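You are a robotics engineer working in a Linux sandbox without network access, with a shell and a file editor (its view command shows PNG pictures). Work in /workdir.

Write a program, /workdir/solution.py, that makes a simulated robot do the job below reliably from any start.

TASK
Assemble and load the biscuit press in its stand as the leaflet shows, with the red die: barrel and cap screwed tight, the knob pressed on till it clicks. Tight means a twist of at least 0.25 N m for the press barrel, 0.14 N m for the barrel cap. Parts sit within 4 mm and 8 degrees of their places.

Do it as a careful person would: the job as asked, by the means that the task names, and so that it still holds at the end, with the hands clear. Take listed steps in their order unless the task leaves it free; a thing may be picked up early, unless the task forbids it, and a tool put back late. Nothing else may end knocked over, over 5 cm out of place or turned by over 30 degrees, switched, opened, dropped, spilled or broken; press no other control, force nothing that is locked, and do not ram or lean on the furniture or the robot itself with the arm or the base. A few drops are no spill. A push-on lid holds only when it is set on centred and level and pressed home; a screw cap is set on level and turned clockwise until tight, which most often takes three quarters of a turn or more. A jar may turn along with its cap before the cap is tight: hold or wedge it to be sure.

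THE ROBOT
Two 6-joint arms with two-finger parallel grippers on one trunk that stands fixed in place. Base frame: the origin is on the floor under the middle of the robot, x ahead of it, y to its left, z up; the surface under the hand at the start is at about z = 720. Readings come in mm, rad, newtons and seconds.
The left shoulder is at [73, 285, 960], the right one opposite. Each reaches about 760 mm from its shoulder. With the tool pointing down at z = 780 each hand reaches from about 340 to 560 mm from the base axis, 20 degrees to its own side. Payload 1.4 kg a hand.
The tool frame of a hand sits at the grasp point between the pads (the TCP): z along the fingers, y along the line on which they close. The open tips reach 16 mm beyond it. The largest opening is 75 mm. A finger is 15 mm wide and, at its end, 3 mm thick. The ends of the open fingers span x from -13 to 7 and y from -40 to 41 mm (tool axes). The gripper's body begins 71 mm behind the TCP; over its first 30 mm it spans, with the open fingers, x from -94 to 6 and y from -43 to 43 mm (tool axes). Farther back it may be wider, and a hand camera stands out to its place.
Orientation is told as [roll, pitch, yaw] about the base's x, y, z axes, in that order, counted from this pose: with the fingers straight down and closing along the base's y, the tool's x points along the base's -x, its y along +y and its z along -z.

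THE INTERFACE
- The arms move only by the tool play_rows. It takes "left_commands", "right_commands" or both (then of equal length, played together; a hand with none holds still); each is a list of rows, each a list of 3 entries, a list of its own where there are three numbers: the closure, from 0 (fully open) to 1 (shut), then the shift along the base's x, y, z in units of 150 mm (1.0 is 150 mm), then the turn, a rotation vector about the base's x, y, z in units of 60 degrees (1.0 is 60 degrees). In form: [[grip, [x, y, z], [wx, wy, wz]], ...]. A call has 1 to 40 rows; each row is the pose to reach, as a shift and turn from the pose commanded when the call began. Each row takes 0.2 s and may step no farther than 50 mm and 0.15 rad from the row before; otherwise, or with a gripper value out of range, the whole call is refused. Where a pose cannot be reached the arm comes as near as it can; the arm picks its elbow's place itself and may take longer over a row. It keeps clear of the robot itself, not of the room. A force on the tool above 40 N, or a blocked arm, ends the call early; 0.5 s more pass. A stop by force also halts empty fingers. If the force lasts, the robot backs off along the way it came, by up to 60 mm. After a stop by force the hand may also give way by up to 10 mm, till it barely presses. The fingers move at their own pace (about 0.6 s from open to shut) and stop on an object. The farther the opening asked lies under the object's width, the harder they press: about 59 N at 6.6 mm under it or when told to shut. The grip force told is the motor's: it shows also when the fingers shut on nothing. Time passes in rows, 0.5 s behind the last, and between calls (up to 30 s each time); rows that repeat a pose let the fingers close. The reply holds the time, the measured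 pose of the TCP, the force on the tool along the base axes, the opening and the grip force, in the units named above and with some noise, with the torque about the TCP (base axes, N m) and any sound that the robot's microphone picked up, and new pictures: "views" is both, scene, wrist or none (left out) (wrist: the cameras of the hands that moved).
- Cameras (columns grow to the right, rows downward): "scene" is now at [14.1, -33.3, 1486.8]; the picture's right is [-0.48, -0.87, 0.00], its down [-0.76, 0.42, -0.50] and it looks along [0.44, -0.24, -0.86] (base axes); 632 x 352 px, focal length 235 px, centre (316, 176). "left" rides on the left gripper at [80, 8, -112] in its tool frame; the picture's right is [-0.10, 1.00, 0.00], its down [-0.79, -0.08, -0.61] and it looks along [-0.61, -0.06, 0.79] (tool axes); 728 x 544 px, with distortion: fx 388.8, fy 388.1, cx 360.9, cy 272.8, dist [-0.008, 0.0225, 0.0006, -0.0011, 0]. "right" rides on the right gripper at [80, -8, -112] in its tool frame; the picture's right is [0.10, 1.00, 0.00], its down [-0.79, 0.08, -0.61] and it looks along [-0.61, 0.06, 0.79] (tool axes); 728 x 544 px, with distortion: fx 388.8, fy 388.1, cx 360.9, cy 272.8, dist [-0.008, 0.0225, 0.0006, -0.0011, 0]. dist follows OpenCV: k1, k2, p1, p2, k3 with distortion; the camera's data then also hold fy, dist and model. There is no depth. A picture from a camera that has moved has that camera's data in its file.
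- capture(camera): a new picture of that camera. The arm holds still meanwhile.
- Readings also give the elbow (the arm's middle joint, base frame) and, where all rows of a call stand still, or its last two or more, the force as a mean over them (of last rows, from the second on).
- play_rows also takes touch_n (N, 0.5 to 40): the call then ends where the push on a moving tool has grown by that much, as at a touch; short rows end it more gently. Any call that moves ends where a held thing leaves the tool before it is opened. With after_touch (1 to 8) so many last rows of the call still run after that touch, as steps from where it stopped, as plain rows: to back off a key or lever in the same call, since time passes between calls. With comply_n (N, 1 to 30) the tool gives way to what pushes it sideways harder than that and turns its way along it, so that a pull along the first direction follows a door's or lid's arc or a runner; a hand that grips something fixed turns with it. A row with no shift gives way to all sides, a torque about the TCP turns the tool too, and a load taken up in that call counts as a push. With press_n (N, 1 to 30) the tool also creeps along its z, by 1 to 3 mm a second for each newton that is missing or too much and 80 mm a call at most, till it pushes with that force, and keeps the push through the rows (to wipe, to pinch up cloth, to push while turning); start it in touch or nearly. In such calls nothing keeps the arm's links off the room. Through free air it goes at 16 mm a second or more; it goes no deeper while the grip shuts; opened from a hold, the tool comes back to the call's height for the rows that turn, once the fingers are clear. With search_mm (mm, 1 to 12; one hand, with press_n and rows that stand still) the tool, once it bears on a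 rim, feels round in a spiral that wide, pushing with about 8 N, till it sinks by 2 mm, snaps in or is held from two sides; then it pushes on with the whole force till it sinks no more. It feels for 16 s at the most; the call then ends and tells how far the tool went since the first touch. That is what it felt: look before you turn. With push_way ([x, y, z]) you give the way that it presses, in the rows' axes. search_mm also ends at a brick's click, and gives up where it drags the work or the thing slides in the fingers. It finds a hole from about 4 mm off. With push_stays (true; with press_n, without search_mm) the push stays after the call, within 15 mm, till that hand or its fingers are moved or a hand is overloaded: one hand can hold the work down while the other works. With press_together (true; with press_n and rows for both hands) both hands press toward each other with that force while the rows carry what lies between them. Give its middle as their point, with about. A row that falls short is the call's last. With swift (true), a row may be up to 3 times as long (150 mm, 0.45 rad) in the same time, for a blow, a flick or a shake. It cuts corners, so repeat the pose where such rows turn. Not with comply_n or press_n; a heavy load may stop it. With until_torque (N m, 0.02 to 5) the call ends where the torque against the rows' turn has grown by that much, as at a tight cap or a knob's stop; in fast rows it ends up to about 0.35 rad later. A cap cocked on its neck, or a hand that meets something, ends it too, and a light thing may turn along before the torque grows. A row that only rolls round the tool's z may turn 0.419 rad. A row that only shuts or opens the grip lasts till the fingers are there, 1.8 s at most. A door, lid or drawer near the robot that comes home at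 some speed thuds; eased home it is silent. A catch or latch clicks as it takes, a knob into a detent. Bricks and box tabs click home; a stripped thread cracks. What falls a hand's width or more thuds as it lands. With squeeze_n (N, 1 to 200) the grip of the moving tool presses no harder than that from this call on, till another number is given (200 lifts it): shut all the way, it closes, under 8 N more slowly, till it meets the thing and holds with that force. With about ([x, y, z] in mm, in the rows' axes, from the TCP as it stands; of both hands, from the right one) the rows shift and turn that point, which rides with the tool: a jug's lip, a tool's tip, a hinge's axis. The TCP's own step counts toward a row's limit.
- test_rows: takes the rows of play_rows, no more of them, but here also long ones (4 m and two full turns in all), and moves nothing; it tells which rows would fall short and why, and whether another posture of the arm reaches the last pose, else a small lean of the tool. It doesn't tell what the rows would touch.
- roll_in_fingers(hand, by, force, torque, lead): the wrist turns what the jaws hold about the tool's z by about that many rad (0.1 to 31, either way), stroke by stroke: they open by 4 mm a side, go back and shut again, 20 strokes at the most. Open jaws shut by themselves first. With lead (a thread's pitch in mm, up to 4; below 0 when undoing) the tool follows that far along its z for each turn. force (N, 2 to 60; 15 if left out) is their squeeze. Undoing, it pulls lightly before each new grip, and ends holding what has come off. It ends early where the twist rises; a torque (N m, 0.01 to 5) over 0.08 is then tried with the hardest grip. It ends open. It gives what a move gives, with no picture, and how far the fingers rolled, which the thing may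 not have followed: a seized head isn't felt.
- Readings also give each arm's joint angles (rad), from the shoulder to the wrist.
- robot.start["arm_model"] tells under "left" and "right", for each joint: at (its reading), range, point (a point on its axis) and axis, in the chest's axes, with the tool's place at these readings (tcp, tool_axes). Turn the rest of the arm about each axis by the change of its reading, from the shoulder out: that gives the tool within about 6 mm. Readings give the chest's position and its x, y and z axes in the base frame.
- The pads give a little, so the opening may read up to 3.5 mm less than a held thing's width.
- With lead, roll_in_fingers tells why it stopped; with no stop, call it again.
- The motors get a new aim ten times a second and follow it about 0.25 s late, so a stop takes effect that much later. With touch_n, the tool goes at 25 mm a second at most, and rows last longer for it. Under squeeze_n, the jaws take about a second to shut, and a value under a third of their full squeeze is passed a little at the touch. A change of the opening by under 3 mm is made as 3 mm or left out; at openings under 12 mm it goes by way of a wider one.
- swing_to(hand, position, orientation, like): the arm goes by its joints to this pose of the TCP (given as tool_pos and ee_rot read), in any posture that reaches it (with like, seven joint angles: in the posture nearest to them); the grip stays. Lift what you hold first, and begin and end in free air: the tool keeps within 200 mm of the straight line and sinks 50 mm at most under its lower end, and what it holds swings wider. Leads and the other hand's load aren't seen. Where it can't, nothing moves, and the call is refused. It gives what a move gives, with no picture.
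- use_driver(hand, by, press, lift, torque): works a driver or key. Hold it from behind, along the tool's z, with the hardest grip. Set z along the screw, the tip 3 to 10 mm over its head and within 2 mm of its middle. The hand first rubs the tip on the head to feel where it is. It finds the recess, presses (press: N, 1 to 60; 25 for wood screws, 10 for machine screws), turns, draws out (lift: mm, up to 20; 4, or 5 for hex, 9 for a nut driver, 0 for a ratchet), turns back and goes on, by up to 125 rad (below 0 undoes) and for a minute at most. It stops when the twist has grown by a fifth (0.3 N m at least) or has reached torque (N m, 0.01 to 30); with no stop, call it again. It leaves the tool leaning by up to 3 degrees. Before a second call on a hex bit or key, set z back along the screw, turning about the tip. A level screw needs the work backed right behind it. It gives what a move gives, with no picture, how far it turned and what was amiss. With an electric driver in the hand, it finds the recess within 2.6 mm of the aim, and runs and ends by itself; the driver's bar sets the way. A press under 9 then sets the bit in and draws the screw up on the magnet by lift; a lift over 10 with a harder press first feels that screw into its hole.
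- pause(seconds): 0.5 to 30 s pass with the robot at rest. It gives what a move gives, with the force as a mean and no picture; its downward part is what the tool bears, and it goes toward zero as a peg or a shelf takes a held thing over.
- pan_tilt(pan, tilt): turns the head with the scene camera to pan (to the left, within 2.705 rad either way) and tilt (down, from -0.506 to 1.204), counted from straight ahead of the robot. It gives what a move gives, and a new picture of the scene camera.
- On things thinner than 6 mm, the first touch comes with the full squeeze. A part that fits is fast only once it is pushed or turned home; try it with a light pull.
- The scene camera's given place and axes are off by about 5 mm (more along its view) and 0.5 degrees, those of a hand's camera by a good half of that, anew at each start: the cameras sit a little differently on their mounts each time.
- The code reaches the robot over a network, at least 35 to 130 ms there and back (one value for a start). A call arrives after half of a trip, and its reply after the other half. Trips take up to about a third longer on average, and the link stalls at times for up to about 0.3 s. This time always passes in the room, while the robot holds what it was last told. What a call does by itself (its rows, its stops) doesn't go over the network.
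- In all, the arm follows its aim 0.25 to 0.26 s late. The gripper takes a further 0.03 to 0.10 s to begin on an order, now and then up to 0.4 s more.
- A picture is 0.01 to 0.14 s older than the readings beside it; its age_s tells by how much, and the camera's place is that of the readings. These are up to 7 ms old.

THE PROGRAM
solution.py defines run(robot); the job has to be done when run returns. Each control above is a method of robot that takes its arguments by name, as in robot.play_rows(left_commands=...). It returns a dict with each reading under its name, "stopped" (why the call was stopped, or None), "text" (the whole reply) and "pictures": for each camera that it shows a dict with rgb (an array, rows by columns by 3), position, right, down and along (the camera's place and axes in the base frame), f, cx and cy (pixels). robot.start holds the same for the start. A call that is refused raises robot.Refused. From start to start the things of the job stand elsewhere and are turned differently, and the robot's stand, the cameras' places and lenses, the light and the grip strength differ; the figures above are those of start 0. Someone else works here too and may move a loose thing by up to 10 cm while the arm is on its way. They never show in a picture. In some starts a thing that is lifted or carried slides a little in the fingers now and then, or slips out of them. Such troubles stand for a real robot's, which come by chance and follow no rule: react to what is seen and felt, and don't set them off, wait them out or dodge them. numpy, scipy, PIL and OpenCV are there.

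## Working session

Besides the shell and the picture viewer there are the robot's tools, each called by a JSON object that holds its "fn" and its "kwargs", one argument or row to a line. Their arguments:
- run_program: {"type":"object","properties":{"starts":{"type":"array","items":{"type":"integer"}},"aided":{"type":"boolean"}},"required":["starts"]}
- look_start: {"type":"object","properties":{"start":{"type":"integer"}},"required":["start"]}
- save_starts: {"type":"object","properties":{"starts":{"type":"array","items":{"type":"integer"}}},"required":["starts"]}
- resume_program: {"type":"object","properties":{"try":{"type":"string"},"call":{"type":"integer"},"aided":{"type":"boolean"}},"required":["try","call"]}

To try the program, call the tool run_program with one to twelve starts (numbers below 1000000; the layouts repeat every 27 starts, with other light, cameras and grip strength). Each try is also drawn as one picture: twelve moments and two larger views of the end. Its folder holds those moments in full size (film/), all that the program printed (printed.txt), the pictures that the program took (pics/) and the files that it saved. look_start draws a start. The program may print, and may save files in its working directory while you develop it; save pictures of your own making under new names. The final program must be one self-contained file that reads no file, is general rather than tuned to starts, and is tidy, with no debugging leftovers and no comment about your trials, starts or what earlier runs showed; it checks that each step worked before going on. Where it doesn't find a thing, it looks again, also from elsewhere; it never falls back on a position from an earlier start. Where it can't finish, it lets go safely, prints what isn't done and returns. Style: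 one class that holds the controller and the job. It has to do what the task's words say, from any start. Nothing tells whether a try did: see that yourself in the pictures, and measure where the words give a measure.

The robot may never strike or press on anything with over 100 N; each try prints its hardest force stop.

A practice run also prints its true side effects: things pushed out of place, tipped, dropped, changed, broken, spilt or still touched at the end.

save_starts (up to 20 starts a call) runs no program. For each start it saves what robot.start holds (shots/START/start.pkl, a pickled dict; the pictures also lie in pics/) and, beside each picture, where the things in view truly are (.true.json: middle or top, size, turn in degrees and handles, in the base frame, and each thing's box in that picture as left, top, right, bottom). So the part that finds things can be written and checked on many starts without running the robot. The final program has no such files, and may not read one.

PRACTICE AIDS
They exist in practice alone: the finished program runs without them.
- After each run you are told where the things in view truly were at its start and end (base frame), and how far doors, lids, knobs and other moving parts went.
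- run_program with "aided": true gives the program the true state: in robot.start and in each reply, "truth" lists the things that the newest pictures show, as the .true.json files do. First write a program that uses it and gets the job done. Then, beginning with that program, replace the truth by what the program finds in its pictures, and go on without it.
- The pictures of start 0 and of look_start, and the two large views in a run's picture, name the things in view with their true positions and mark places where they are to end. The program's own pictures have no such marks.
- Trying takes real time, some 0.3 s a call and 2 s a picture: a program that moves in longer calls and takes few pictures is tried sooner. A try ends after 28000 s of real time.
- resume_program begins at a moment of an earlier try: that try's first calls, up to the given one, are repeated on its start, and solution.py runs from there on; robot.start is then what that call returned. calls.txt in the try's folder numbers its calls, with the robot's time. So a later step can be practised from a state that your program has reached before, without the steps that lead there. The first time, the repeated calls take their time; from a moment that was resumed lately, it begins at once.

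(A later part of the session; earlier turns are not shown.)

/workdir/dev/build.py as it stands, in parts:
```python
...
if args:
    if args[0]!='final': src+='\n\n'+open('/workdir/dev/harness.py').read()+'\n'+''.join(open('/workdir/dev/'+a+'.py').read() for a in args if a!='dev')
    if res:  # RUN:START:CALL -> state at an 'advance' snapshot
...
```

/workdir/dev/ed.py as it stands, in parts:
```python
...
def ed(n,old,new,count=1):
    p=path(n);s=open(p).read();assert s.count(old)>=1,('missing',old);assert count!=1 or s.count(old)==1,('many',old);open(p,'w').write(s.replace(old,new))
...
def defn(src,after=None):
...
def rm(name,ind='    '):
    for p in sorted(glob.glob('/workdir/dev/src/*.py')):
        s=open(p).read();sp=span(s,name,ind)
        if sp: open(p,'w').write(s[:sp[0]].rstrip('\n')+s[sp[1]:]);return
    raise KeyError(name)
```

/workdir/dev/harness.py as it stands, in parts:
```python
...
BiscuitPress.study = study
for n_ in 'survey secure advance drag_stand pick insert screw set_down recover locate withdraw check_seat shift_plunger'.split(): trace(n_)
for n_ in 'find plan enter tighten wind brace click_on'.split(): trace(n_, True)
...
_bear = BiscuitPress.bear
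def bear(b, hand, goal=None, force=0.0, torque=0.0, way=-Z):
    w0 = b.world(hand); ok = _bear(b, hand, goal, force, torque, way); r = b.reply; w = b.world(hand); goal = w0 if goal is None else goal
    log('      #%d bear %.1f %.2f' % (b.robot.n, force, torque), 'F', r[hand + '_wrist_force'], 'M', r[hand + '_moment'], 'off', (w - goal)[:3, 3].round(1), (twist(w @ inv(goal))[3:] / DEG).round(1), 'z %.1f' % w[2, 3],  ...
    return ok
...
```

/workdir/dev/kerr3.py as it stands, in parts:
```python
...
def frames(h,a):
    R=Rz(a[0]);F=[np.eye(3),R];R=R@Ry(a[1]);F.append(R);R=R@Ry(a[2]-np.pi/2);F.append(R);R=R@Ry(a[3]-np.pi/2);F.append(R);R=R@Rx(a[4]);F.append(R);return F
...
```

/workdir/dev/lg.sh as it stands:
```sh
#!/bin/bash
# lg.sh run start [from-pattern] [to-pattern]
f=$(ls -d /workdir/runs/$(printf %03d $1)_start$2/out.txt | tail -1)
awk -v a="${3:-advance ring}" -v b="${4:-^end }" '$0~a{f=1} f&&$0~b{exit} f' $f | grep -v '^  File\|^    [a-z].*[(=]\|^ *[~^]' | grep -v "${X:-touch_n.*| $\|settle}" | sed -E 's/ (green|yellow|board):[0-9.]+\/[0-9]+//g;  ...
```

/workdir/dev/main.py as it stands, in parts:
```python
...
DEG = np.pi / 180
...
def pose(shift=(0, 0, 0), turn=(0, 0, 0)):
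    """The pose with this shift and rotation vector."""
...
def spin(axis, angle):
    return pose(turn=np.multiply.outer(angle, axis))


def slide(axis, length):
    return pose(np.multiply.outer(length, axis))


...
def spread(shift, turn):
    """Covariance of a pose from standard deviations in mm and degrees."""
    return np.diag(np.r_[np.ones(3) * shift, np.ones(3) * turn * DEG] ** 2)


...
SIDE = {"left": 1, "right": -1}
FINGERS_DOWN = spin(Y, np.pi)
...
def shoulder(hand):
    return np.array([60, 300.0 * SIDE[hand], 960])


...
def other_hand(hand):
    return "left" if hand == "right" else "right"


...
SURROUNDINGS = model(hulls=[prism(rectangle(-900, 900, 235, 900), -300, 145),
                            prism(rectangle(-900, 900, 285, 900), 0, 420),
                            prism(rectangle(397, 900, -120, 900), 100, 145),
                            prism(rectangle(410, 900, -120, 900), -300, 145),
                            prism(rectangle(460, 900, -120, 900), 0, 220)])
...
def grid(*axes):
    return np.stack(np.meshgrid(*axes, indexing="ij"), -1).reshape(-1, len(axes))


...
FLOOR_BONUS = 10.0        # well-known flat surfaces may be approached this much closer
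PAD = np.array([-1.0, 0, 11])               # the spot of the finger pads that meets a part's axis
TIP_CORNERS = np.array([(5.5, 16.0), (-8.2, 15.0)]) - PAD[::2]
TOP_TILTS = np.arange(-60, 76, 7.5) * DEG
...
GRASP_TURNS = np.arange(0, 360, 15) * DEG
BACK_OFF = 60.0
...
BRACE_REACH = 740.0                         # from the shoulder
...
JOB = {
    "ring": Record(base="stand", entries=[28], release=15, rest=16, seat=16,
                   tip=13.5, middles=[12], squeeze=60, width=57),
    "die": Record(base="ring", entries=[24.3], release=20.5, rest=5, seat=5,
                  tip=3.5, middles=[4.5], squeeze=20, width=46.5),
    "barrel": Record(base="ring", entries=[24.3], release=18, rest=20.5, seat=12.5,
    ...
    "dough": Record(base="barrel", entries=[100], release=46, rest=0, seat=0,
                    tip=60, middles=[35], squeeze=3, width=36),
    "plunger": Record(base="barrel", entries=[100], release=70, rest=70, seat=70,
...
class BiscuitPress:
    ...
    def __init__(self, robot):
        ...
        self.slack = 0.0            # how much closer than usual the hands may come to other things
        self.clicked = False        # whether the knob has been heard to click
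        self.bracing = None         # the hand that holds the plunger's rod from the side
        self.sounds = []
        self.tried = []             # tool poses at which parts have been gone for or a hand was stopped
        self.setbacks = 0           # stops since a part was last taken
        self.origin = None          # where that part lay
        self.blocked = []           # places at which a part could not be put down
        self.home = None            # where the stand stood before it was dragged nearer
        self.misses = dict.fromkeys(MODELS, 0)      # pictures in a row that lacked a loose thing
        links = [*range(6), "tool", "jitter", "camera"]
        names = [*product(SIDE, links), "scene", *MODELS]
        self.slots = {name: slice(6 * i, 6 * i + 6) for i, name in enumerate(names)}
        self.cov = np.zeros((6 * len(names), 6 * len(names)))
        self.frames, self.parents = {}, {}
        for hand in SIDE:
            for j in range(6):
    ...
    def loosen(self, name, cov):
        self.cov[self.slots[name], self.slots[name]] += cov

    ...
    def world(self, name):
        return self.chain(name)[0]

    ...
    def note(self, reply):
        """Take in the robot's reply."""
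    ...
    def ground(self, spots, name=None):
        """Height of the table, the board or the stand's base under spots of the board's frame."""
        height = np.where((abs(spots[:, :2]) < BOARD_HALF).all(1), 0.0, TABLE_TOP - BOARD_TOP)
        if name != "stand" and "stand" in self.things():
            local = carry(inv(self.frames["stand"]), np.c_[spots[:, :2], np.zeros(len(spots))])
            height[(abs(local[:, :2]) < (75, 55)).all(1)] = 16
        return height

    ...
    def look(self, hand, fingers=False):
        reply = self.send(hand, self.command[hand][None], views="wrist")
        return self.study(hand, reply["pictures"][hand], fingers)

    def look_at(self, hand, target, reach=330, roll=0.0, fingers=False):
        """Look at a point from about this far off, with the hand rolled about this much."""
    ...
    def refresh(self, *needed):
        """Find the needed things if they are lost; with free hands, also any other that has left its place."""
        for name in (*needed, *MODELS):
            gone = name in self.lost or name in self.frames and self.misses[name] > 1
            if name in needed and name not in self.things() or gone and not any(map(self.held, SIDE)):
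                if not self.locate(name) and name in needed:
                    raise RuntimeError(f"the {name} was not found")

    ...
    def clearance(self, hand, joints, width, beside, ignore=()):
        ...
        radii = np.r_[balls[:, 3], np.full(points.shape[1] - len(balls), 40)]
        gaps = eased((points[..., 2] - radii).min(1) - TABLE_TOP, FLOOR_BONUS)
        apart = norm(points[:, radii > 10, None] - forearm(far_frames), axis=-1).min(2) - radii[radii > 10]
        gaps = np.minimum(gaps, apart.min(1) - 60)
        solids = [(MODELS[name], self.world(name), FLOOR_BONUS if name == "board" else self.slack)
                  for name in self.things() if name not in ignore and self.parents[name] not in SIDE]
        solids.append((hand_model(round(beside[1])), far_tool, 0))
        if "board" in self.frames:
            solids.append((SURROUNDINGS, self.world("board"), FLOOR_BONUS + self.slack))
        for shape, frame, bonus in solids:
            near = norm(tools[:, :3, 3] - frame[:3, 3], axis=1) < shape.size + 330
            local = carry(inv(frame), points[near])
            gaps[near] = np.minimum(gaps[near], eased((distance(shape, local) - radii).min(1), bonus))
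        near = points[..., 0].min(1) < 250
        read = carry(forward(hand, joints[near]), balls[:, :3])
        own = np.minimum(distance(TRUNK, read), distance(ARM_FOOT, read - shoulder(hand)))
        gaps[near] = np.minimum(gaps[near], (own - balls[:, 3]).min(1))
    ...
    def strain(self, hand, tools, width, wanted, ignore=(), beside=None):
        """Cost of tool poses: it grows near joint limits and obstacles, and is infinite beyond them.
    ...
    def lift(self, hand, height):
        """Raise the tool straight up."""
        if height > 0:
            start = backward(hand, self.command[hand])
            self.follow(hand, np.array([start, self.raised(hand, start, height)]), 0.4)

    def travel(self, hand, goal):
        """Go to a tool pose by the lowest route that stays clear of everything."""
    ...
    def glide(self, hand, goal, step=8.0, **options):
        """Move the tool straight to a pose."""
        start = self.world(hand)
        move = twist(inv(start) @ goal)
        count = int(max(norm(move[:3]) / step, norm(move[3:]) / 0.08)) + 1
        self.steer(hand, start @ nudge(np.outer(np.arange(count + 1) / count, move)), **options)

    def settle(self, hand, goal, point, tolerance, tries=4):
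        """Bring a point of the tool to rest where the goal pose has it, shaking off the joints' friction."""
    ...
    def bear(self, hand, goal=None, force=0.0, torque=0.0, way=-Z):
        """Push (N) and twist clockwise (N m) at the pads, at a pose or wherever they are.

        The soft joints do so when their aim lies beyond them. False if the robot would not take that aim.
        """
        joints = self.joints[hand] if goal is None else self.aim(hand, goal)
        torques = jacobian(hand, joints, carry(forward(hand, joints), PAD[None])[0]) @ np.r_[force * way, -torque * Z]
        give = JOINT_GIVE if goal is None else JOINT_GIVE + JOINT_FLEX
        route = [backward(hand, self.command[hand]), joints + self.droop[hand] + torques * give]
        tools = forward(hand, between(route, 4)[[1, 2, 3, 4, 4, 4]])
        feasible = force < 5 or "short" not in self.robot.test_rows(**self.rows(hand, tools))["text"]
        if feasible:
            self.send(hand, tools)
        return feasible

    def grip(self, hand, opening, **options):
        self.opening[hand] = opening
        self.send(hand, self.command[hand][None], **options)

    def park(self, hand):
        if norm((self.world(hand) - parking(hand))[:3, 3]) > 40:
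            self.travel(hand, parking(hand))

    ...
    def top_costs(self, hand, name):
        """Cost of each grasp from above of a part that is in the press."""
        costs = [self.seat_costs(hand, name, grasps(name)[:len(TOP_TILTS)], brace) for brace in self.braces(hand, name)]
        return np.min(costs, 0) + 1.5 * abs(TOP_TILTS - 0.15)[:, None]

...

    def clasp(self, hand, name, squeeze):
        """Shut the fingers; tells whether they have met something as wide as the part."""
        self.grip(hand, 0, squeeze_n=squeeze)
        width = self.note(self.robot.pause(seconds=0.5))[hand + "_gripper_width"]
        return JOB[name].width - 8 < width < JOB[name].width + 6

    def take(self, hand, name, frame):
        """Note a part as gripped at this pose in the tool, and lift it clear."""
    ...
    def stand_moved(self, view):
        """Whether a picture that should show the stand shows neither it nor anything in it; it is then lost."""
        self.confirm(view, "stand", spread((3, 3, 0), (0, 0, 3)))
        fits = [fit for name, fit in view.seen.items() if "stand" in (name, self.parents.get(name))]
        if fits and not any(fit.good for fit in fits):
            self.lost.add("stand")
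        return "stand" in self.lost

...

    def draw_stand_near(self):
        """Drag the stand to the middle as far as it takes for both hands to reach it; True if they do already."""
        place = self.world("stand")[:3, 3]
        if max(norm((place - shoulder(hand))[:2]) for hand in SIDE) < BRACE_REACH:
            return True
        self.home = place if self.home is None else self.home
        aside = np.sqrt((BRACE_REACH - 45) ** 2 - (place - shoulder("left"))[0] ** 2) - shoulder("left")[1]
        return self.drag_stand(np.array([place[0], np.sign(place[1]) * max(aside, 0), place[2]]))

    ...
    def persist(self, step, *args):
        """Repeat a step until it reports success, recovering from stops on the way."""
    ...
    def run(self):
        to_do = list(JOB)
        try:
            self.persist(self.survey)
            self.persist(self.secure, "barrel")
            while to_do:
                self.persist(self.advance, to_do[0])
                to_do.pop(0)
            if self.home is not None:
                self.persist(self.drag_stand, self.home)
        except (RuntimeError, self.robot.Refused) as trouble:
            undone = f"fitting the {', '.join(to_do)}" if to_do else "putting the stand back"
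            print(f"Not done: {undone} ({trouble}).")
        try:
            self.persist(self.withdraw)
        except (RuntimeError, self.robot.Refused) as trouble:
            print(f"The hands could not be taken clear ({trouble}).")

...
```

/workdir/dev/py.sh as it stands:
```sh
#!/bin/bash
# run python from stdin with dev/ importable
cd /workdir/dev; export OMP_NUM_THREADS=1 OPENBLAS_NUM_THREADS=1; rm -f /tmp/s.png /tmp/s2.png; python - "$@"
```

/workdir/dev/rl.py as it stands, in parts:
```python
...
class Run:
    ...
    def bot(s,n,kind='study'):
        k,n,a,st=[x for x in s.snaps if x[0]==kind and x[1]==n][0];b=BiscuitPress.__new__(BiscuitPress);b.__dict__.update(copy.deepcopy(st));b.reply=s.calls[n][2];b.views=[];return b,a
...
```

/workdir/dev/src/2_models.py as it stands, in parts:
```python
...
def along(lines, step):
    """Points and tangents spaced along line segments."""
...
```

View /tmp/s.png

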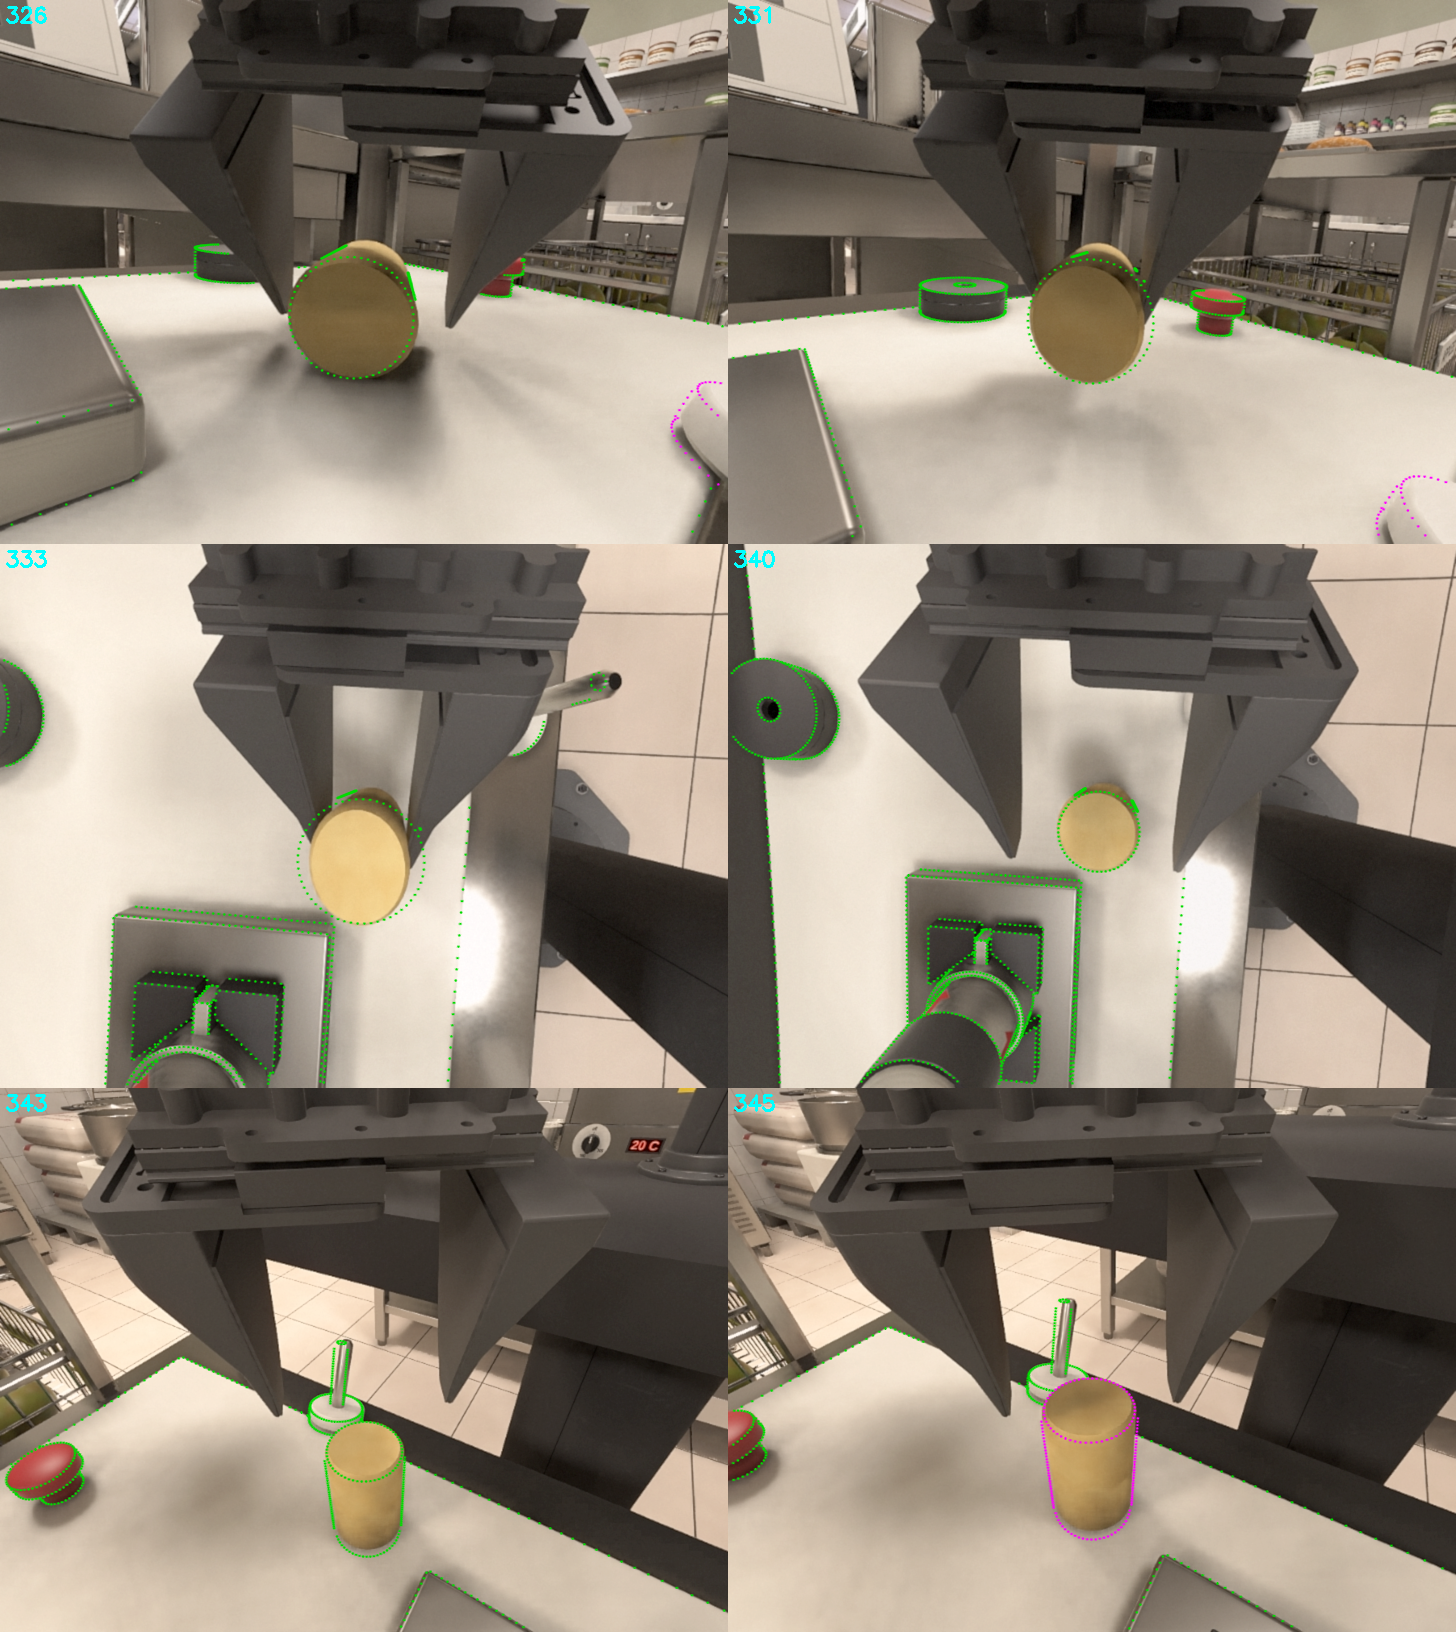

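```bash
cd /workdir/dev; cat src/7_planning.py; grep -n "def shoulder" -A4 src/1_geometry.py; grep -n "def hand_balls" -B1 -A14 src/2_models.py; grep -n "SURROUNDINGS" -A5 src/2_models.py; cat ed.py | head -30
```

```text
    # ------------------------------------------------------------ planning

    def seat(self, name, height):
        """An upright pose on the axis of a part's base, once that is in the stand, at this height over its foot."""
        frame, base = self.world("stand"), JOB[name].base
        foot = self.world(base) if self.due(name) else self.seat(base, JOB[base].seat)
        frame[:3, 3] = carry(foot, height * Z[None])[0]
        return frame

    def collar(self):
        """An upright pose where the plunger's rod leaves the cap."""
        return self.seat("knob", self.height("cap") + 2 * MODELS["cap"].centre[2] - self.height("plunger"))

    def due(self, name):
        """Whether the base of a part is in the stand."""
        return "stand" in (JOB[name].base, self.parents.get(JOB[name].base))

    def pick_costs(self, hand, name, frame, holds, ignore=()):
        """Cost of each of these grasps of a part at this pose, and of its approach."""
        tools, opening = frame @ holds, open_width(name)
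        steep = lean(tools @ FINGERS_DOWN) < 80 * DEG
        cost = np.full(steep.shape, np.inf)
        cost[steep] = self.strain(hand, tools[steep], opening, 16, ignore)
        fine = np.isfinite(cost)
        cost[fine] += 0.5 * self.strain(hand, tools[fine] @ slide(Z, -BACK_OFF), opening, 16, ignore)
        overhang = norm((carry(tools, PAD[None]) - carry(frame, MODELS[name].centre[None]))[..., 0, :2], axis=-1)
        return cost + 1.5 * lean(tools @ FINGERS_DOWN) + 3 * abs(tools[..., 2, 1]) + overhang / JOB[name].squeeze

    def seat_costs(self, hand, name, holds, brace=None):
        """Cost of fitting a part with these tool poses in its frame, while the other hand is parked or braces."""
        part, cost, beside, width = JOB[name], 0.0, None, open_width(name)
        if brace:
            cost, width = brace.cost, part.width + 2
            beside = self.aim(other_hand(hand), self.collar() @ brace.hold), JOB["plunger"].width
        for height in (part.release + 8, part.entries[0] + HOVER):
            cost = cost + self.strain(hand, self.seat(name, height) @ holds, width, 16, [name], beside) / 2
        heading = np.arctan2(*(self.seat(name, 0)[:3, 3] - shoulder(hand))[1::-1])
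        return cost + 0.3 * ((self.seat(name, 0) @ holds)[..., :3, 0] @ spin(Z, heading)[:3, 0] + 1)

    def top_costs(self, hand, name):
        """Cost of each grasp from above of a part that is in the press."""
        costs = [self.seat_costs(hand, name, grasps(name)[:len(TOP_TILTS)], brace) for brace in self.braces(hand, name)]
        return np.min(costs, 0) + 1.5 * abs(TOP_TILTS - 0.15)[:, None]

    def finish_costs(self, hand, name):
        """For each grasp: the least cost of fitting the part when it is held so."""
        cost = np.full(grasps(name).shape[:2], np.inf)
        cost[:len(TOP_TILTS)] = self.top_costs(hand, name)
        if name == "ring":
            return np.minimum(cost, np.roll(cost, len(GRASP_TURNS) // 2, 1))
        return np.broadcast_to(cost.min(1, keepdims=True), cost.shape)

    def free_spots(self, name):
        """Places of the board, in its frame, where a part can be put down between the others."""
        spots = grid(np.arange(-300, 301, 30.0), np.arange(-90, 91, 30.0), [10])
        points = carry(self.world("board"), spots)
        gaps = np.min([distance(MODELS[other], carry(inv(self.world(other)), points))
                       for other in self.things() if other not in (name, "board")]
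                      + [norm(points - place, axis=1) - 50 for place in self.blocked], 0)
        order = np.argsort(norm(points[:, :2] - (370, 0.5 * self.world("stand")[1, 3]), axis=1) - 2 * gaps.clip(0, 80))
        spots, chosen = spots[order][gaps[order] > MODELS[name].size * 0.6 + 22] * (1, 1, 0), []
        while len(spots) and len(chosen) < 14:
            chosen.append(spots[0])
            spots = spots[norm(spots - spots[0], axis=1) > 50]
        return chosen

    def rest_poses(self, name):
        """World poses at which a part can be put down: upright, then on its side if it is not upright now."""
        shape, spots = MODELS[name], self.free_spots(name)
        yaws = (0, 60, 120) if name == "ring" else (0,)
        poses = [pose(spot, Z * yaw * DEG) for spot, yaw in product(spots, yaws)]
        for spot, yaw in product(spots[:5], range(0, 360, 45)) if self.world(name)[2, 2] < 0.5 else ():
            turn = spin(Z, yaw * DEG) @ spin(Y, -shape.side * DEG) @ pose(-shape.centre)
            poses.append(pose(spot - carry(turn, shape.skin)[:, 2].min() * Z) @ turn)
        return [self.world("board") @ frame for frame in poses if not precarious(name, frame)]

    def routes(self, name, finish):
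        """Ways to go on with a part in hand, as (places to put it down, costs per hand and grasp)."""
        ways = [([], finish)]
        if self.due(name):
            yield ways[0]
        for spot in self.rest_poses(name):
            there = {hand: self.pick_costs(hand, name, spot, grasps(name), [name]) for hand in SIDE}
            upright = spot[2, 2] > 0.9
            onward = min((there[hand] + costs[hand]).min() for hand in SIDE for _, costs in ways[:1 if upright else None])
            if upright and name != "ring":
                there = {hand: cost.min(1, keepdims=True) for hand, cost in there.items()}
            way = [spot], {hand: cost + onward + RELAY_COST * (1 if upright else 1.6) for hand, cost in there.items()}
            ways += [way] * int(upright)
            yield way

    def usual_plans(self, name, frames):
        """Plans with the usual grasps of a part at one of these poses, until no better one can follow."""
        finish = {hand: self.finish_costs(hand, name) for hand in SIDE}
        picks = [(hand, frame, self.pick_costs(hand, name, frame, grasps(name))) for hand in SIDE for frame in frames]
        floor = min(cost.min() for *_, cost in picks) + min(cost.min() for cost in finish.values()) + RELAY_COST
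        for spots, onward in self.routes(name, finish):
            plans = [cheapest(hand, frame, grasps(name), cost + onward[hand], spots) for hand, frame, cost in picks]
            yield from plans
            if min(plan.cost for plan in plans) <= floor:
                return

    def makeshift_plans(self, name, frames):
        """Plans that fetch a part nearer with a grasp that is a little off the usual ones."""
        usual, spots = grasps(name).reshape(-1, 4, 4), self.rest_poses(name)
        for hand, frame, _ in product(SIDE, frames, range(30)):
            offsets = CHANCE.uniform(-1, 1, (5000, 6))
            holds = CHANCE.choice(usual, len(offsets)) @ pose(PAD) @ nudge(offsets * LEEWAY) @ pose(-PAD)
            cost = self.pick_costs(hand, name, frame, holds) + (offsets**2).sum(1) + 2 * RELAY_COST
            yield cheapest(hand, frame, holds, cost, spots)

    def plan(self, name):
        """Choose the hand and the grasp, and where to put the part down if no grasp serves at once."""
        frames = [self.world(name)] + [self.world(name) @ pose(2 * MODELS[name].centre, np.pi * X)] * (name in DROPPED)
        if name != "ring":
            frames = [frame @ spin(Z, np.arctan2(frame[2, 1], frame[2, 0])) for frame in frames]
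        for self.slack in (0.0, 4.0):
            best = min(self.usual_plans(name, frames), key=lambda plan: plan.cost, default=Record(cost=np.inf))
            if np.isfinite(best.cost):
                break
        if best.cost > AWKWARD:
            best = min(best, *self.makeshift_plans(name, frames), key=lambda plan: plan.cost)
        if not np.isfinite(best.cost):
            raise RuntimeError(f"the {name} is out of reach")
        return best

    def plan_stroke(self, name):
        """The hand, and its poses in the frame of a screwed part, for the best clockwise stroke."""
        holds = spin(Z, -STROKE_STEP * np.arange(72)) @ grasps(name)[:len(TOP_TILTS), :1]
        options = []
        for hand in SIDE:
            cost = sum(self.strain(hand, self.seat(name, height) @ holds, open_width(name), 16, [name]) / 2
                       for height in (JOB[name].seat, JOB[name].rest + 10))
            gain = 4.5 - cost - 2.5 * abs(TOP_TILTS - 0.15)[:, None]
            totals = np.cumsum([np.roll(gain, -i, 1) for i in range(40)], 0)
            count, row, first = np.unravel_index(totals.argmax(), totals.shape)
            options.append((totals.max(), hand, np.roll(holds[row], -first, 0)[:count + 1]))
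        _, hand, stroke = max(options, key=lambda option: option[0])
        if len(stroke) < 4:
            raise RuntimeError(f"there is no room to turn the {name}")
        return hand, stroke

    def plan_drag(self, shift):
        """The hand, and its pose in the barrel's frame, that drags the whole press by this shift."""
        holds = grasps("barrel")[len(TOP_TILTS):].reshape(-1, 4, 4)
        tools = self.seat("barrel", self.height("barrel")) @ holds
        stages = (tools @ slide(Z, -BACK_OFF), []), (tools, ["barrel"]), (pose(shift) @ tools, ["stand", *JOB])
        costs = {hand: sum(self.strain(hand, poses, 75, 16, ignore) for poses, ignore in stages) + holds[:, 2, 3] / 30
                 for hand in SIDE}
        hand = min(costs, key=lambda hand: costs[hand].min())
        if not np.isfinite(costs[hand].min()):
            raise RuntimeError("the stand cannot be moved")
        return hand, holds[costs[hand].argmin()]

    def braces(self, hand, name):
        """For the loose knob: the other hand's best ways to pinch the rod from the side while lying on the cap."""
        if name != "knob" or self.clicked:
            return [None]
        tilted, other = spin(Y, -BRACE_TILTS) @ FINGERS_DOWN @ pose(-BRACE_PAD), other_hand(hand)
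        drops = -carry(tilted, np.insert(TIP_CORNERS + PAD[::2], 1, 0, 1))[..., 2].min(1)
        holds = (spin(Z, GRASP_TURNS) @ (slide(Z, drops) @ tilted)[:, None]).reshape(-1, 4, 4)
        tools = self.collar() @ holds
        cost = sum(self.strain(other, tools @ slide(Z, -back), open_width("plunger"), 16, JOB) for back in (0, BACK_OFF))
        cost += 0.4 * abs(backward(other, tools)[:, 4]) + 8 * (lean(holds) - np.pi / 2)
        # A hand that presses hard is aimed well below the knob and back toward its own shoulder.
        outward = (self.collar()[:3, 3] - shoulder(hand))[:2]
        cost += 3 * ramp(tools[:, :2, 2] @ outward / norm(outward), 0.2, 0.8)
        return [Record(cost=cost[i], hold=holds[i]) for i in np.argsort(cost)[:8]]

123:def shoulder(hand):
124-    return np.array([60, 300.0 * SIDE[hand], 960])
125-
126-
127-def joint_frames(hand, joints, errors=None):
116:SURROUNDINGS = model(hulls=[prism(rectangle(-900, 900, 235, 900), -300, 145),
117-                            prism(rectangle(-900, 900, 285, 900), 0, 420),
118-                            prism(rectangle(397, 900, -120, 900), 100, 145),
119-                            prism(rectangle(410, 900, -120, 900), -300, 145),
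120-                            prism(rectangle(460, 900, -120, 900), 0, 220)])
121-
"ed(file, old, new) and defn(file, source of a def replacing the one of the same name)"
import re,glob
def path(n): return glob.glob('/workdir/dev/src/%s*.py'%n)[0]
def ed(n,old,new,count=1):
    p=path(n);s=open(p).read();assert s.count(old)>=1,('missing',old);assert count!=1 or s.count(old)==1,('many',old);open(p,'w').write(s.replace(old,new))
def span(s,name,ind):
    m=re.search(r'^%sdef %s\('%(ind,name),s,re.M)
    if not m: return None
    e=re.search(r'\n\n+(?= {0,%d}\S)|\n*\Z'%len(ind),s[m.start():]);return m.start(),m.start()+e.start()
def defn(src,after=None):
    src=src.strip('\n');ind,name=re.match(r'( *)def (\w+)',src).groups()
    for p in sorted(glob.glob('/workdir/dev/src/*.py')):
        s=open(p).read();sp=span(s,name,ind)
        if sp: open(p,'w').write(s[:sp[0]]+src+s[sp[1]:]);return
    for p in sorted(glob.glob('/workdir/dev/src/*.py')):
        s=open(p).read();sp=after and span(s,after,ind)
        if sp: open(p,'w').write(s[:sp[1]]+('\n\n' if ind else '\n\n\n')+src+s[sp[1]:]);return
    raise KeyError(name)
def rm(name,ind='    '):
    for p in sorted(glob.glob('/workdir/dev/src/*.py')):
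        s=open(p).read();sp=span(s,name,ind)
        if sp: open(p,'w').write(s[:sp[0]].rstrip('\n')+s[sp[1]:]);return
    raise KeyError(name)
```

```bash
cd /workdir/dev; grep -n "75, 55\|BOARD_HALF =\|\"stand\":" src/*.py | cut -c1-200; ./py.sh <<'E'
from ed import *
rm('plan_drag');rm('drag_stand')
defn('''
    def plan_push(self, way):
        """The hand, and its pose with the shut fingertips just before the stand's base, that pushes it this way."""
        stand = self.world("stand")
        spot = stand[:3, 3] + 6 * Z - (abs(way @ stand[:3, :2]) @ STAND_HALF + RUN_UP) * way
        headings, tilts, rolls = grid(GRASP_TURNS, np.array([20, 30, 45]) * DEG, GRASP_TURNS).T
        tools = pose(spot) @ spin(Z, headings) @ spin(Y, -tilts) @ spin(Z, rolls) @ FINGERS_DOWN @ pose(-TIP)
        tools = tools[tools[:, :3, 2] @ way > 0.3]
        stages = (slide(Z, BACK_OFF), []), (pose(), ["stand"]), (slide(way, LONGEST_PUSH), ["stand", *JOB])
        costs = {hand: sum(self.strain(hand, shift @ tools, 0, 16, ignore) for shift, ignore in stages) for hand in SIDE}
        hand = min(costs, key=lambda hand: costs[hand].min())
        if not np.isfinite(costs[hand].min()):
            raise RuntimeError("the stand cannot be moved")
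        return hand, tools[costs[hand].argmin()]
''',after='plan_stroke')
defn('''
    def push_stand(self, target):
        """Push the stand at its base toward a place; the board slides along. True once it is there."""
        self.refresh("stand")
        axes = self.world("stand")[:3, :2].T
        way = max(*axes, *-axes, key=lambda way: way @ (target - self.world("stand")[:3, 3]))
        length = min(way @ (target - self.world("stand")[:3, 3]), LONGEST_PUSH)
        if length < 22:
            return True
        hand, tool = self.plan_push(way)
        grasp = inv(self.world("stand")) @ tool
        self.park(other_hand(hand))
        self.opening[hand] = 0
        self.travel(hand, slide(Z, BACK_OFF) @ tool)
        if self.stand_moved(self.look(hand)):
            return False
        tool = self.world("stand") @ grasp
        self.glide(hand, tool, 8, touch_n=15)
        self.settle(hand, tool, TIP, 1.5, 2)
        self.lost.add("stand")
        self.glide(hand, slide(way, RUN_UP + length + 15) @ tool, 6)
        pushed = max((self.world(hand) - tool)[:3, 3] @ way - RUN_UP - 3, 0)
        self.glide(hand, slide(way, pushed - RUN_UP) @ tool, 6)
        self.lift(hand, BACK_OFF)
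        self.lost.discard("stand")
        self.frames["board"] = slide(way, pushed) @ self.frames["board"]
        self.loosen("board", spread((6, 6, 0), (0, 0, 2.5)))
        self.loosen("stand", spread((2, 2, 0), (0, 0, 2)))
        self.opening[hand] = 75
        for roll in (0.6, -0.6):
            view = self.look_at(hand, self.world("stand")[:3, 3], 330, roll)
            if view and self.stand_moved(view):
                break
        return False
''',after='tighten')
defn('''
    def bring_stand_near(self):
        """Push the stand to the middle as far as it takes for both hands to reach it; True if they do already."""
        place = self.world("stand")[:3, 3]
        if max(norm((place - shoulder(hand))[:2]) for hand in SIDE) < BRACE_REACH:
            return True
        self.home = place if self.home is None else self.home
        aside = np.sqrt((BRACE_REACH - 45) ** 2 - (place - shoulder("left"))[0] ** 2) - shoulder("left")[1]
        return self.push_stand(np.array([place[0], np.sign(place[1]) * max(aside, 0), place[2]]))
''',after='push_stand')
rm('draw_stand_near')
ed(8,'draw_stand_near','bring_stand_near');ed(8,'self.drag_stand','self.push_stand')
ed(4,'before it was dragged nearer','before it was pushed nearer')
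ed(4,'TIP_CORNERS = ','TIP = np.array([-1.0, 0, 16])\nTIP_CORNERS = ')
ed(4,'PECKS = ','RUN_UP = 8.0                                # before the fingertips meet what they push\nLONGEST_PUSH = 170.0\nPECKS = ')
ed(5,'< (75, 55))','< STAND_HALF)')
# bear: way no longer needed
ed(6,', torque=0.0, way=-Z):',', torque=0.0):');ed(6,'np.r_[force * way, -torque * Z]','np.r_[-force * Z, -torque * Z]')
ed(6,'Push (N) and twist','Press down (N) and twist')
# dough: fixed opening
defn('''
    def clasp(self, hand, name, squeeze):
        """Shut the fingers; tells whether they press on something as wide as the part."""
        self.grip(hand, DOUGH_GAP * (name == "dough"), squeeze_n=squeeze)
        reply = self.note(self.robot.pause(seconds=0.5))
        return reply[hand + "_finger_force"] > 1.5 and -8 < reply[hand + "_gripper_width"] - JOB[name].width < 6
''')
ed(4,'squeeze=3, width=36','squeeze=6, width=36')
ed(4,'TIGHT = ','DOUGH_GAP = 32.7                            # the jaws close no farther on the dough, which would keep a dent\nTIGHT = ')
s=open('harness.py').read()
s=s.replace('drag_stand','push_stand').replace(', way=-Z)',')').replace('torque, way)','torque)');open('harness.py','w').write(s)
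E
grep -n "BOARD_HALF =" -B2 -A3 src/2_models.py; grep -n "squeeze" src/7_planning.py | cut -c1-160; sed -n 95,115p src/2_models.py; cat build.py
```

```text
src/2_models.py:5:BOARD_HALF = np.array([360.0, 140.0])
src/2_models.py:93:    "stand": stand_model(),
src/5_finding.py:28:            height[(abs(local[:, :2]) < (75, 55)).all(1)] = 16
3-
4-BOARD_TOP, TABLE_TOP = 730.0, 720.0
5:BOARD_HALF = np.array([360.0, 140.0])
6-
7-
8-def outline(corners, z):
27:        return cost + 1.5 * lean(tools @ FINGERS_DOWN) + 3 * abs(tools[..., 2, 1]) + overhang / JOB[name].squeeze
    "yellow die": die_model("yellow"),
    "die": die_model("red"),
    "knob": model(circles=[(17.5, 25.8), (17.7, 16.2), (11.5, 0.3)], walls=[(17.8, 17, 24), (11.7, 1, 14)],
                  tubes=[(0, 17.5, 16.2, 25.8), (0, 11.5, 0, 16.2), (0, 10, 25.8, 28.5)],
                  tints=[("red", rings((14, 21), (7, 8)))], rests=(0, 70, 90, 180), side=70),
    "dough": model(circles=[(18.6, 69.6), (19.4, 1.2)], walls=[(20, 3, 67)], tubes=[(0, 18.6, 0, 69.6), (0, 19.9, 4, 66)],
                   tints=[("yellow", rings((14, 8), (14, 35), (12, 67), count=6))], rests=(0, 90)),
    "cap": model(circles=[(28.9, 18.7), (28.7, 0.2), (6.9, 19)], walls=[(28.9, 2, 17)],
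                 tubes=[(0, 28.7, 0.2, 18.7)], tints=[("dark", rings((24, 5), (20, 15)))], rests=(0, 90, 180)),
    "barrel": model(circles=[(24.47, 0), (24.47, 99.7), (21.5, 0), (21.5, 99.7), (26.8, 44.9), (26.8, 74.9)],
                    walls=[(24.6, 3, 43), (24.6, 77, 97), (27, 47, 73)],
                    tubes=[(21.5, 24.47, 0, 99.7), (21.5, 26.8, 44.9, 74.9)],
                    tints=[("dark", rings((27, 53), (27, 61), (27, 69), count=18)[np.arange(54) % 18 < 2])], rests=(90, 0, 180),
                    lookalikes=pose(np.outer((100, 120), Z), np.pi * X)),
    "ring": ring_model(),
    "plunger": model(circles=[(20.26, 12.1), (20.5, 0.3), (3, 66.3)], walls=[(20.7, 1, 11), (4.9, 14, 62)],
                     tubes=[(0, 20.26, 0.3, 12.1), (0, 4.9, 12.1, 63), (0, 3, 63, 66.3)],
                     tints=[("steel", rings((16, 8), (1, 45)))], rests=(0, 106), side=106),
}

# The counters behind and to the right of the work table, and what stands on them, in the board's frame.
import glob,sys,os,pickle,base64,zlib
src=''.join(open(f).read() for f in sorted(glob.glob('/workdir/dev/src/[0-9]*.py')))
open('/workdir/dev/main.py','w').write(src)
args=[a for a in sys.argv[1:] if ':' not in a];res=[a for a in sys.argv[1:] if ':' in a]
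if args:
    if args[0]!='final': src+='\n\n'+open('/workdir/dev/harness.py').read()+'\n'+''.join(open('/workdir/dev/'+a+'.py').read() for a in args if a!='dev')
    if res:  # RUN:START:CALL -> state at an 'advance' snapshot
        run,start,call=map(int,res[0].split(':'));d=glob.glob('/workdir/runs/%03d_start%d*'%(run,start))[0]
        calls,snaps=pickle.load(open(d+'/log.pkl','rb'));k,n,a,st=[x for x in snaps if x[0] in('advance','mark') and x[1]==call][-1]
        src+='\nRESUME=%r\n'%base64.b64encode(zlib.compress(pickle.dumps((calls[0][2],n,a,st))));print('resume',d,n,a)
    open('/workdir/solution.py','w').write(src)
```

```bash
cd /workdir/dev; grep -n "def stand_model" -A10 src/2_models.py | cut -c1-170; ./py.sh <<'E'
from ed import *
ed(2,'BOARD_HALF = np.array([360.0, 140.0])','BOARD_HALF, STAND_HALF = np.array([(360.0, 140.0), (75.0, 55.0)])')
ed(7,'+ overhang / JOB[name].squeeze','+ overhang / (3 if name == "dough" else 50)')
E
python build.py; ./py.sh <<'E'
from rl import *
r=Run(28,25)
k=[x for x in r.snaps if x[0]=='advance' and x[1]==490][0]
b,_=r.bot(493);print(b.world('stand')[:3,3])
place=b.world('stand')[:3,3]
aside = np.sqrt((BRACE_REACH - 45) ** 2 - (place - shoulder("left"))[0] ** 2) - shoulder("left")[1]
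axes=b.world('stand')[:3,:2].T;t=np.array([place[0],-aside,place[2]])
way=max(*axes,*-axes,key=lambda w:w@(t-place));print(way,way@(t-place))
h,tool=b.plan_push(way);print(h,tool.round(2),b.strain(h,tool[None],0,16,['stand']))
B=b.frames['board'].copy()
for L in (80,100,120,140,160):
    b.frames['board']=slide(way,L)@B;p=b.world('stand')[:3,3]
    print(L,p.round(),norm((p-shoulder('left'))[:2]).round(),[round(float(b.top_costs(h,'knob').min()),1) for h in SIDE])
h,tool=b.plan_push(-way);print(h,tool.round(2),b.strain(h,tool[None],0,16,['stand']))
print([ (x[1],x[2]) for x in r.snaps if x[0]=='advance'][-8:])
E
```

```text
65:def stand_model():
66-    base = rectangle(-74.15, 74.15, -54.4, 54.4)
67-    block = np.array([(47.8, 4.9), (47.8, 33.7), (10, 33.7), (34.6, 4.9)])
68-    blocks = [block * signs for signs in product((1, -1), repeat=2)]
69-    lines = outline(base, 0.5) + outline(base, 15.5)
70-    lines += [side for corners in blocks for z in (16.55, 28) for side in outline(corners, z)]
71-    return model(lines=lines, hulls=[prism(base, 0, 15.5)] + [prism(b, 16.55, 28) for b in blocks], step=3,
72-                 tints=[("dim", np.array(list(product((-65, -30, 30, 65), (-45, -18, 18, 45), (15,)))))])
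73-
74-
75-def ring_model():
[ 562.2 -345.9  729.7]
[ 0.2  1.  -0. ] 161.76736892087496
right [[  -0.7   -0.1    0.7  537.4]
 [   0.1    1.     0.2 -410.3]
 [  -0.7    0.2   -0.7  746.4]
 [   0.     0.     0.     1. ]] [1.6]
80 [ 579. -268.  730.] 769.0 [inf, 14.4]
100 [ 583. -248.  730.] 758.0 [inf, 9.2]
120 [ 587. -228.  730.] 746.0 [inf, 6.0]
140 [ 591. -209.  730.] 736.0 [inf, 4.3]
160 [ 595. -189.  730.] 725.0 [inf, 4.5]
right [[  -0.1    0.9    0.5  600.4]
 [   0.8    0.4   -0.5 -119. ]
 [  -0.6    0.3   -0.7  746.2]
 [   0.     0.     0.     1. ]] [1.8]
[(312, ('plunger',)), (331, ('plunger',)), (331, ('cap',)), (342, ('cap',)), (361, ('cap',)), (490, ('knob',)), (562, ('knob',)), (591, ('knob',))]
```

```bash
cd /workdir/dev; ./py.sh <<'E'
from ed import *
ed(7,"(abs(way @ stand[:3, :2]) @ STAND_HALF + RUN_UP) * way","(1 / (abs(way @ stand[:3, :2]) / STAND_HALF).max() + RUN_UP) * way")
ed(8,'''        axes = self.world("stand")[:3, :2].T
        way = max(*axes, *-axes, key=lambda way: way @ (target - self.world("stand")[:3, 3]))
        length = min(way @ (target - self.world("stand")[:3, 3]), LONGEST_PUSH)
        if length < 22:
            return True
''','''        axes, shift = self.world("stand")[:3, :2].T, (target - self.world("stand")[:3, 3]) * (1, 1, 0)
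        if norm(shift) < 25:
            return True
        way = max(*axes, *-axes, key=lambda axis: axis @ shift) + shift / norm(shift)
        way, length = way / norm(way), min(norm(shift), LONGEST_PUSH)
''')
ed(8,'self.home = place if self.home is None else self.home','self.home = self.home or Record(stand=place, board=self.world("board"))')
ed(8,'''            if self.home is not None:
                self.persist(self.push_stand, self.home)''','''            if self.home:
                self.persist(self.push_stand, self.home.stand)''')
ed(6,'''            solids.append((SURROUNDINGS, self.world("board"), FLOOR_BONUS + self.slack))''','''            room = self.home.board if self.home else self.world("board")
            solids.append((SURROUNDINGS, room, FLOOR_BONUS + self.slack))''')
ed(4,'# where the stand stood before it was pushed nearer','# where the stand and the board were before they were pushed')
s=open('harness.py').read().replace('b.persist(b.push_stand, b.home)','b.persist(b.push_stand, b.home.stand)');open('harness.py','w').write(s)
E
python build.py dev
W=170 X='look\|bear\|squeeze\|in_place' ./lg.sh 28 7 | grep -v "advance\|plan " | head -60
```

```text
#46 t125 pick ring R{hand=left cost=3.18 spots=()}
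#58 t148 insert left ring
#82 t200 enter left ring 3.14 28 -> True 48.9s
#86 t205 check_seat left ring 16 3.14
#87 t206 pick die R{hand=left cost=2.74 spots=()}
#100 t231 insert left die
#107 t248 enter left die 3.14 24.30 -> True 4.2s
#111 t253 check_seat left die 5 3.14
#112 t254 pick barrel R{hand=left cost=2.63 spots=()}
#123 t273 insert left barrel
#133 t297 enter left barrel 5.50 24.30 -> True 15.1s
#137 t302 check_seat left barrel 20.50 5.50
#138 t303 screw barrel
   #147 left 40 {'until_torque': 0.2} F [-2.9, 1.2, 0.4] M [-0.01, -0.03, 0.03] w 53.7 5.3 | 
   #148 left 4 {'until_torque': 0.2} F [-3.4, 1.7, 0.6] M [-0.05, -0.05, 0.07] w 53.7 5.9 | 
#148 t334 wind left [579.6  52.4 766.4]<0 arr -> False 29.7s
   #159 left 40 {'until_torque': 0.2} F [-3.2, 1.5, 0.0] M [0.05, -0.04, 0.05] w 54.1 7.5 | 
   #160 left 4 {'until_torque': 0.2} F [-4.0, -0.2, 0.0] M [0.01, -0.11, 0.05] w 54.1 7.3 | 
#160 t366 wind left [579.9  52.4 765.3]<0 arr -> False 23.8s
   #171 left 40 {'until_torque': 0.2} F [-3.6, 1.0, 1.6] M [-0.06, -0.02, 0.09] w 54.1 11.2 | 
   #172 left 4 {'until_torque': 0.2} F [-9.6, 0.5, 1.2] M [-0.03, -0.05, 0.07] w 54.1 10.5 | 
#172 t400 wind left [579.9  52.5 764.3]<0 arr -> False 26.3s
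   #183 left 40 {'until_torque': 0.2} F [-3.1, 1.0, 1.6] M [-0.06, -0.02, 0.08] w 54.1 10.6 | 
   #184 left 4 {'until_torque': 0.2} F [-3.9, 1.9, 0.6] M [-0.04, 0.02, 0.05] w 54.1 11.5 | 
#184 t432 wind left [579.9  52.3 763.3]<0 arr -> False 25.2s
   #195 left 40 {'until_torque': 0.2} F [-3.6, 0.1, 0.6] M [-0.04, -0.06, 0.06] w 54.1 11.0 | 
   #196 left 4 {'until_torque': 0.2} F [-8.9, 2.0, 0.5] M [-0.01, -0.09, 0.07] w 54.1 10.8 | 
#196 t467 wind left [580.   52.1 762.4]<0 arr -> False 29.0s
   #207 left 40 {'until_torque': 0.2} F [-0.6, 0.5, 0.1] M [0.01, 0.1, 0.11] w 53.4 10.8 | 
   #208 left 4 {'until_torque': 0.2} F [-5.2, 0.2, 0.0] M [-0.05, -0.02, 0.07] w 53.4 10.6 | 
#208 t499 wind left [580.1  52.1 761.5]<0 arr -> False 24.2s
   #217 left 40 {'until_torque': 0.2} F [-7.8, 0.4, 0.2] M [-0.03, -0.14, 0.06] w 53.4 11.8 | 
   #218 left 4 {'until_torque': 0.2} F [-3.8, 0.9, 0.0] M [0.0, 0.01, 0.09] w 53.4 11.9 | 
#218 t527 wind left [580.   52.4 760.5]<0 arr -> False 27.1s
   #229 left 40 {'until_torque': 0.2} F [-3.2, 1.1, 0.3] M [-0.03, -0.05, 0.06] w 53.7 10.9 | 
   #230 left 4 {'until_torque': 0.2} F [-5.6, 2.1, 0.0] M [-0.03, -0.07, 0.04] w 53.7 10.8 | 
#230 t562 wind left [580.2  52.4 759.7]<0 arr -> False 31.1s
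   #241 left 40 {'until_torque': 0.2} F [-0.8, 1.2, -0.5] M [-0.03, 0.0, 0.0] w 53.4 10.1 | STOP row 12 (left hand): the torque grew by the amount asked
#241 t587 wind left [580.3  52.1 758.6]<0 arr -> True 11.9s
#265 t617 tighten left barrel -> True 26.7s
#268 t621 check_seat left barrel 13.21
#269 t622 pick dough R{hand=right cost=3.74 spots=()}
#284 t652 insert right dough
#294 t677 enter right dough 3.40 100 -> True 9.9s
#298 t686 check_seat right dough 0 3.40
#299 t686 pick plunger R{hand=right cost=3.34 spots=()}
#310 t707 insert right plunger
#321 t736 enter right plunger 0.26 100 -> True 13.0s
#330 t750 check_seat right plunger 70 0.26
#331 t751 pick cap R{hand=right cost=4.15 spots=()}
#343 t773 insert right cap
#353 t798 enter right cap 4.97 120 -> True 10.7s
#358 t809 enter right cap 4.97 100 -> True 14.2s
#362 t814 check_seat right cap 95.50 4.97
#363 t815 screw cap
   #371 left 40 {'until_torque': 0.2} F [-8.6, 3.0, 0.1] M [-0.04, -0.08, 0.01] w 57.5 11.0 | 
#371 t847 wind left [580.4  51.6 854.8]<0 arr -> False 24.2s
   #382 left 40 {'until_torque': 0.2} F [-5.4, 0.5, 0.2] M [0.0, -0.01, 0.06] w 57.1 11.5 | 
#382 t878 wind left [580.9  52.  853.8]<0 arr -> False 21.8s
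   #393 left 40 {'until_torque': 0.2} F [-3.1, 0.5, -0.4] M [-0.09, -0.01, 0.02] w 57.1 11.8 | 
```

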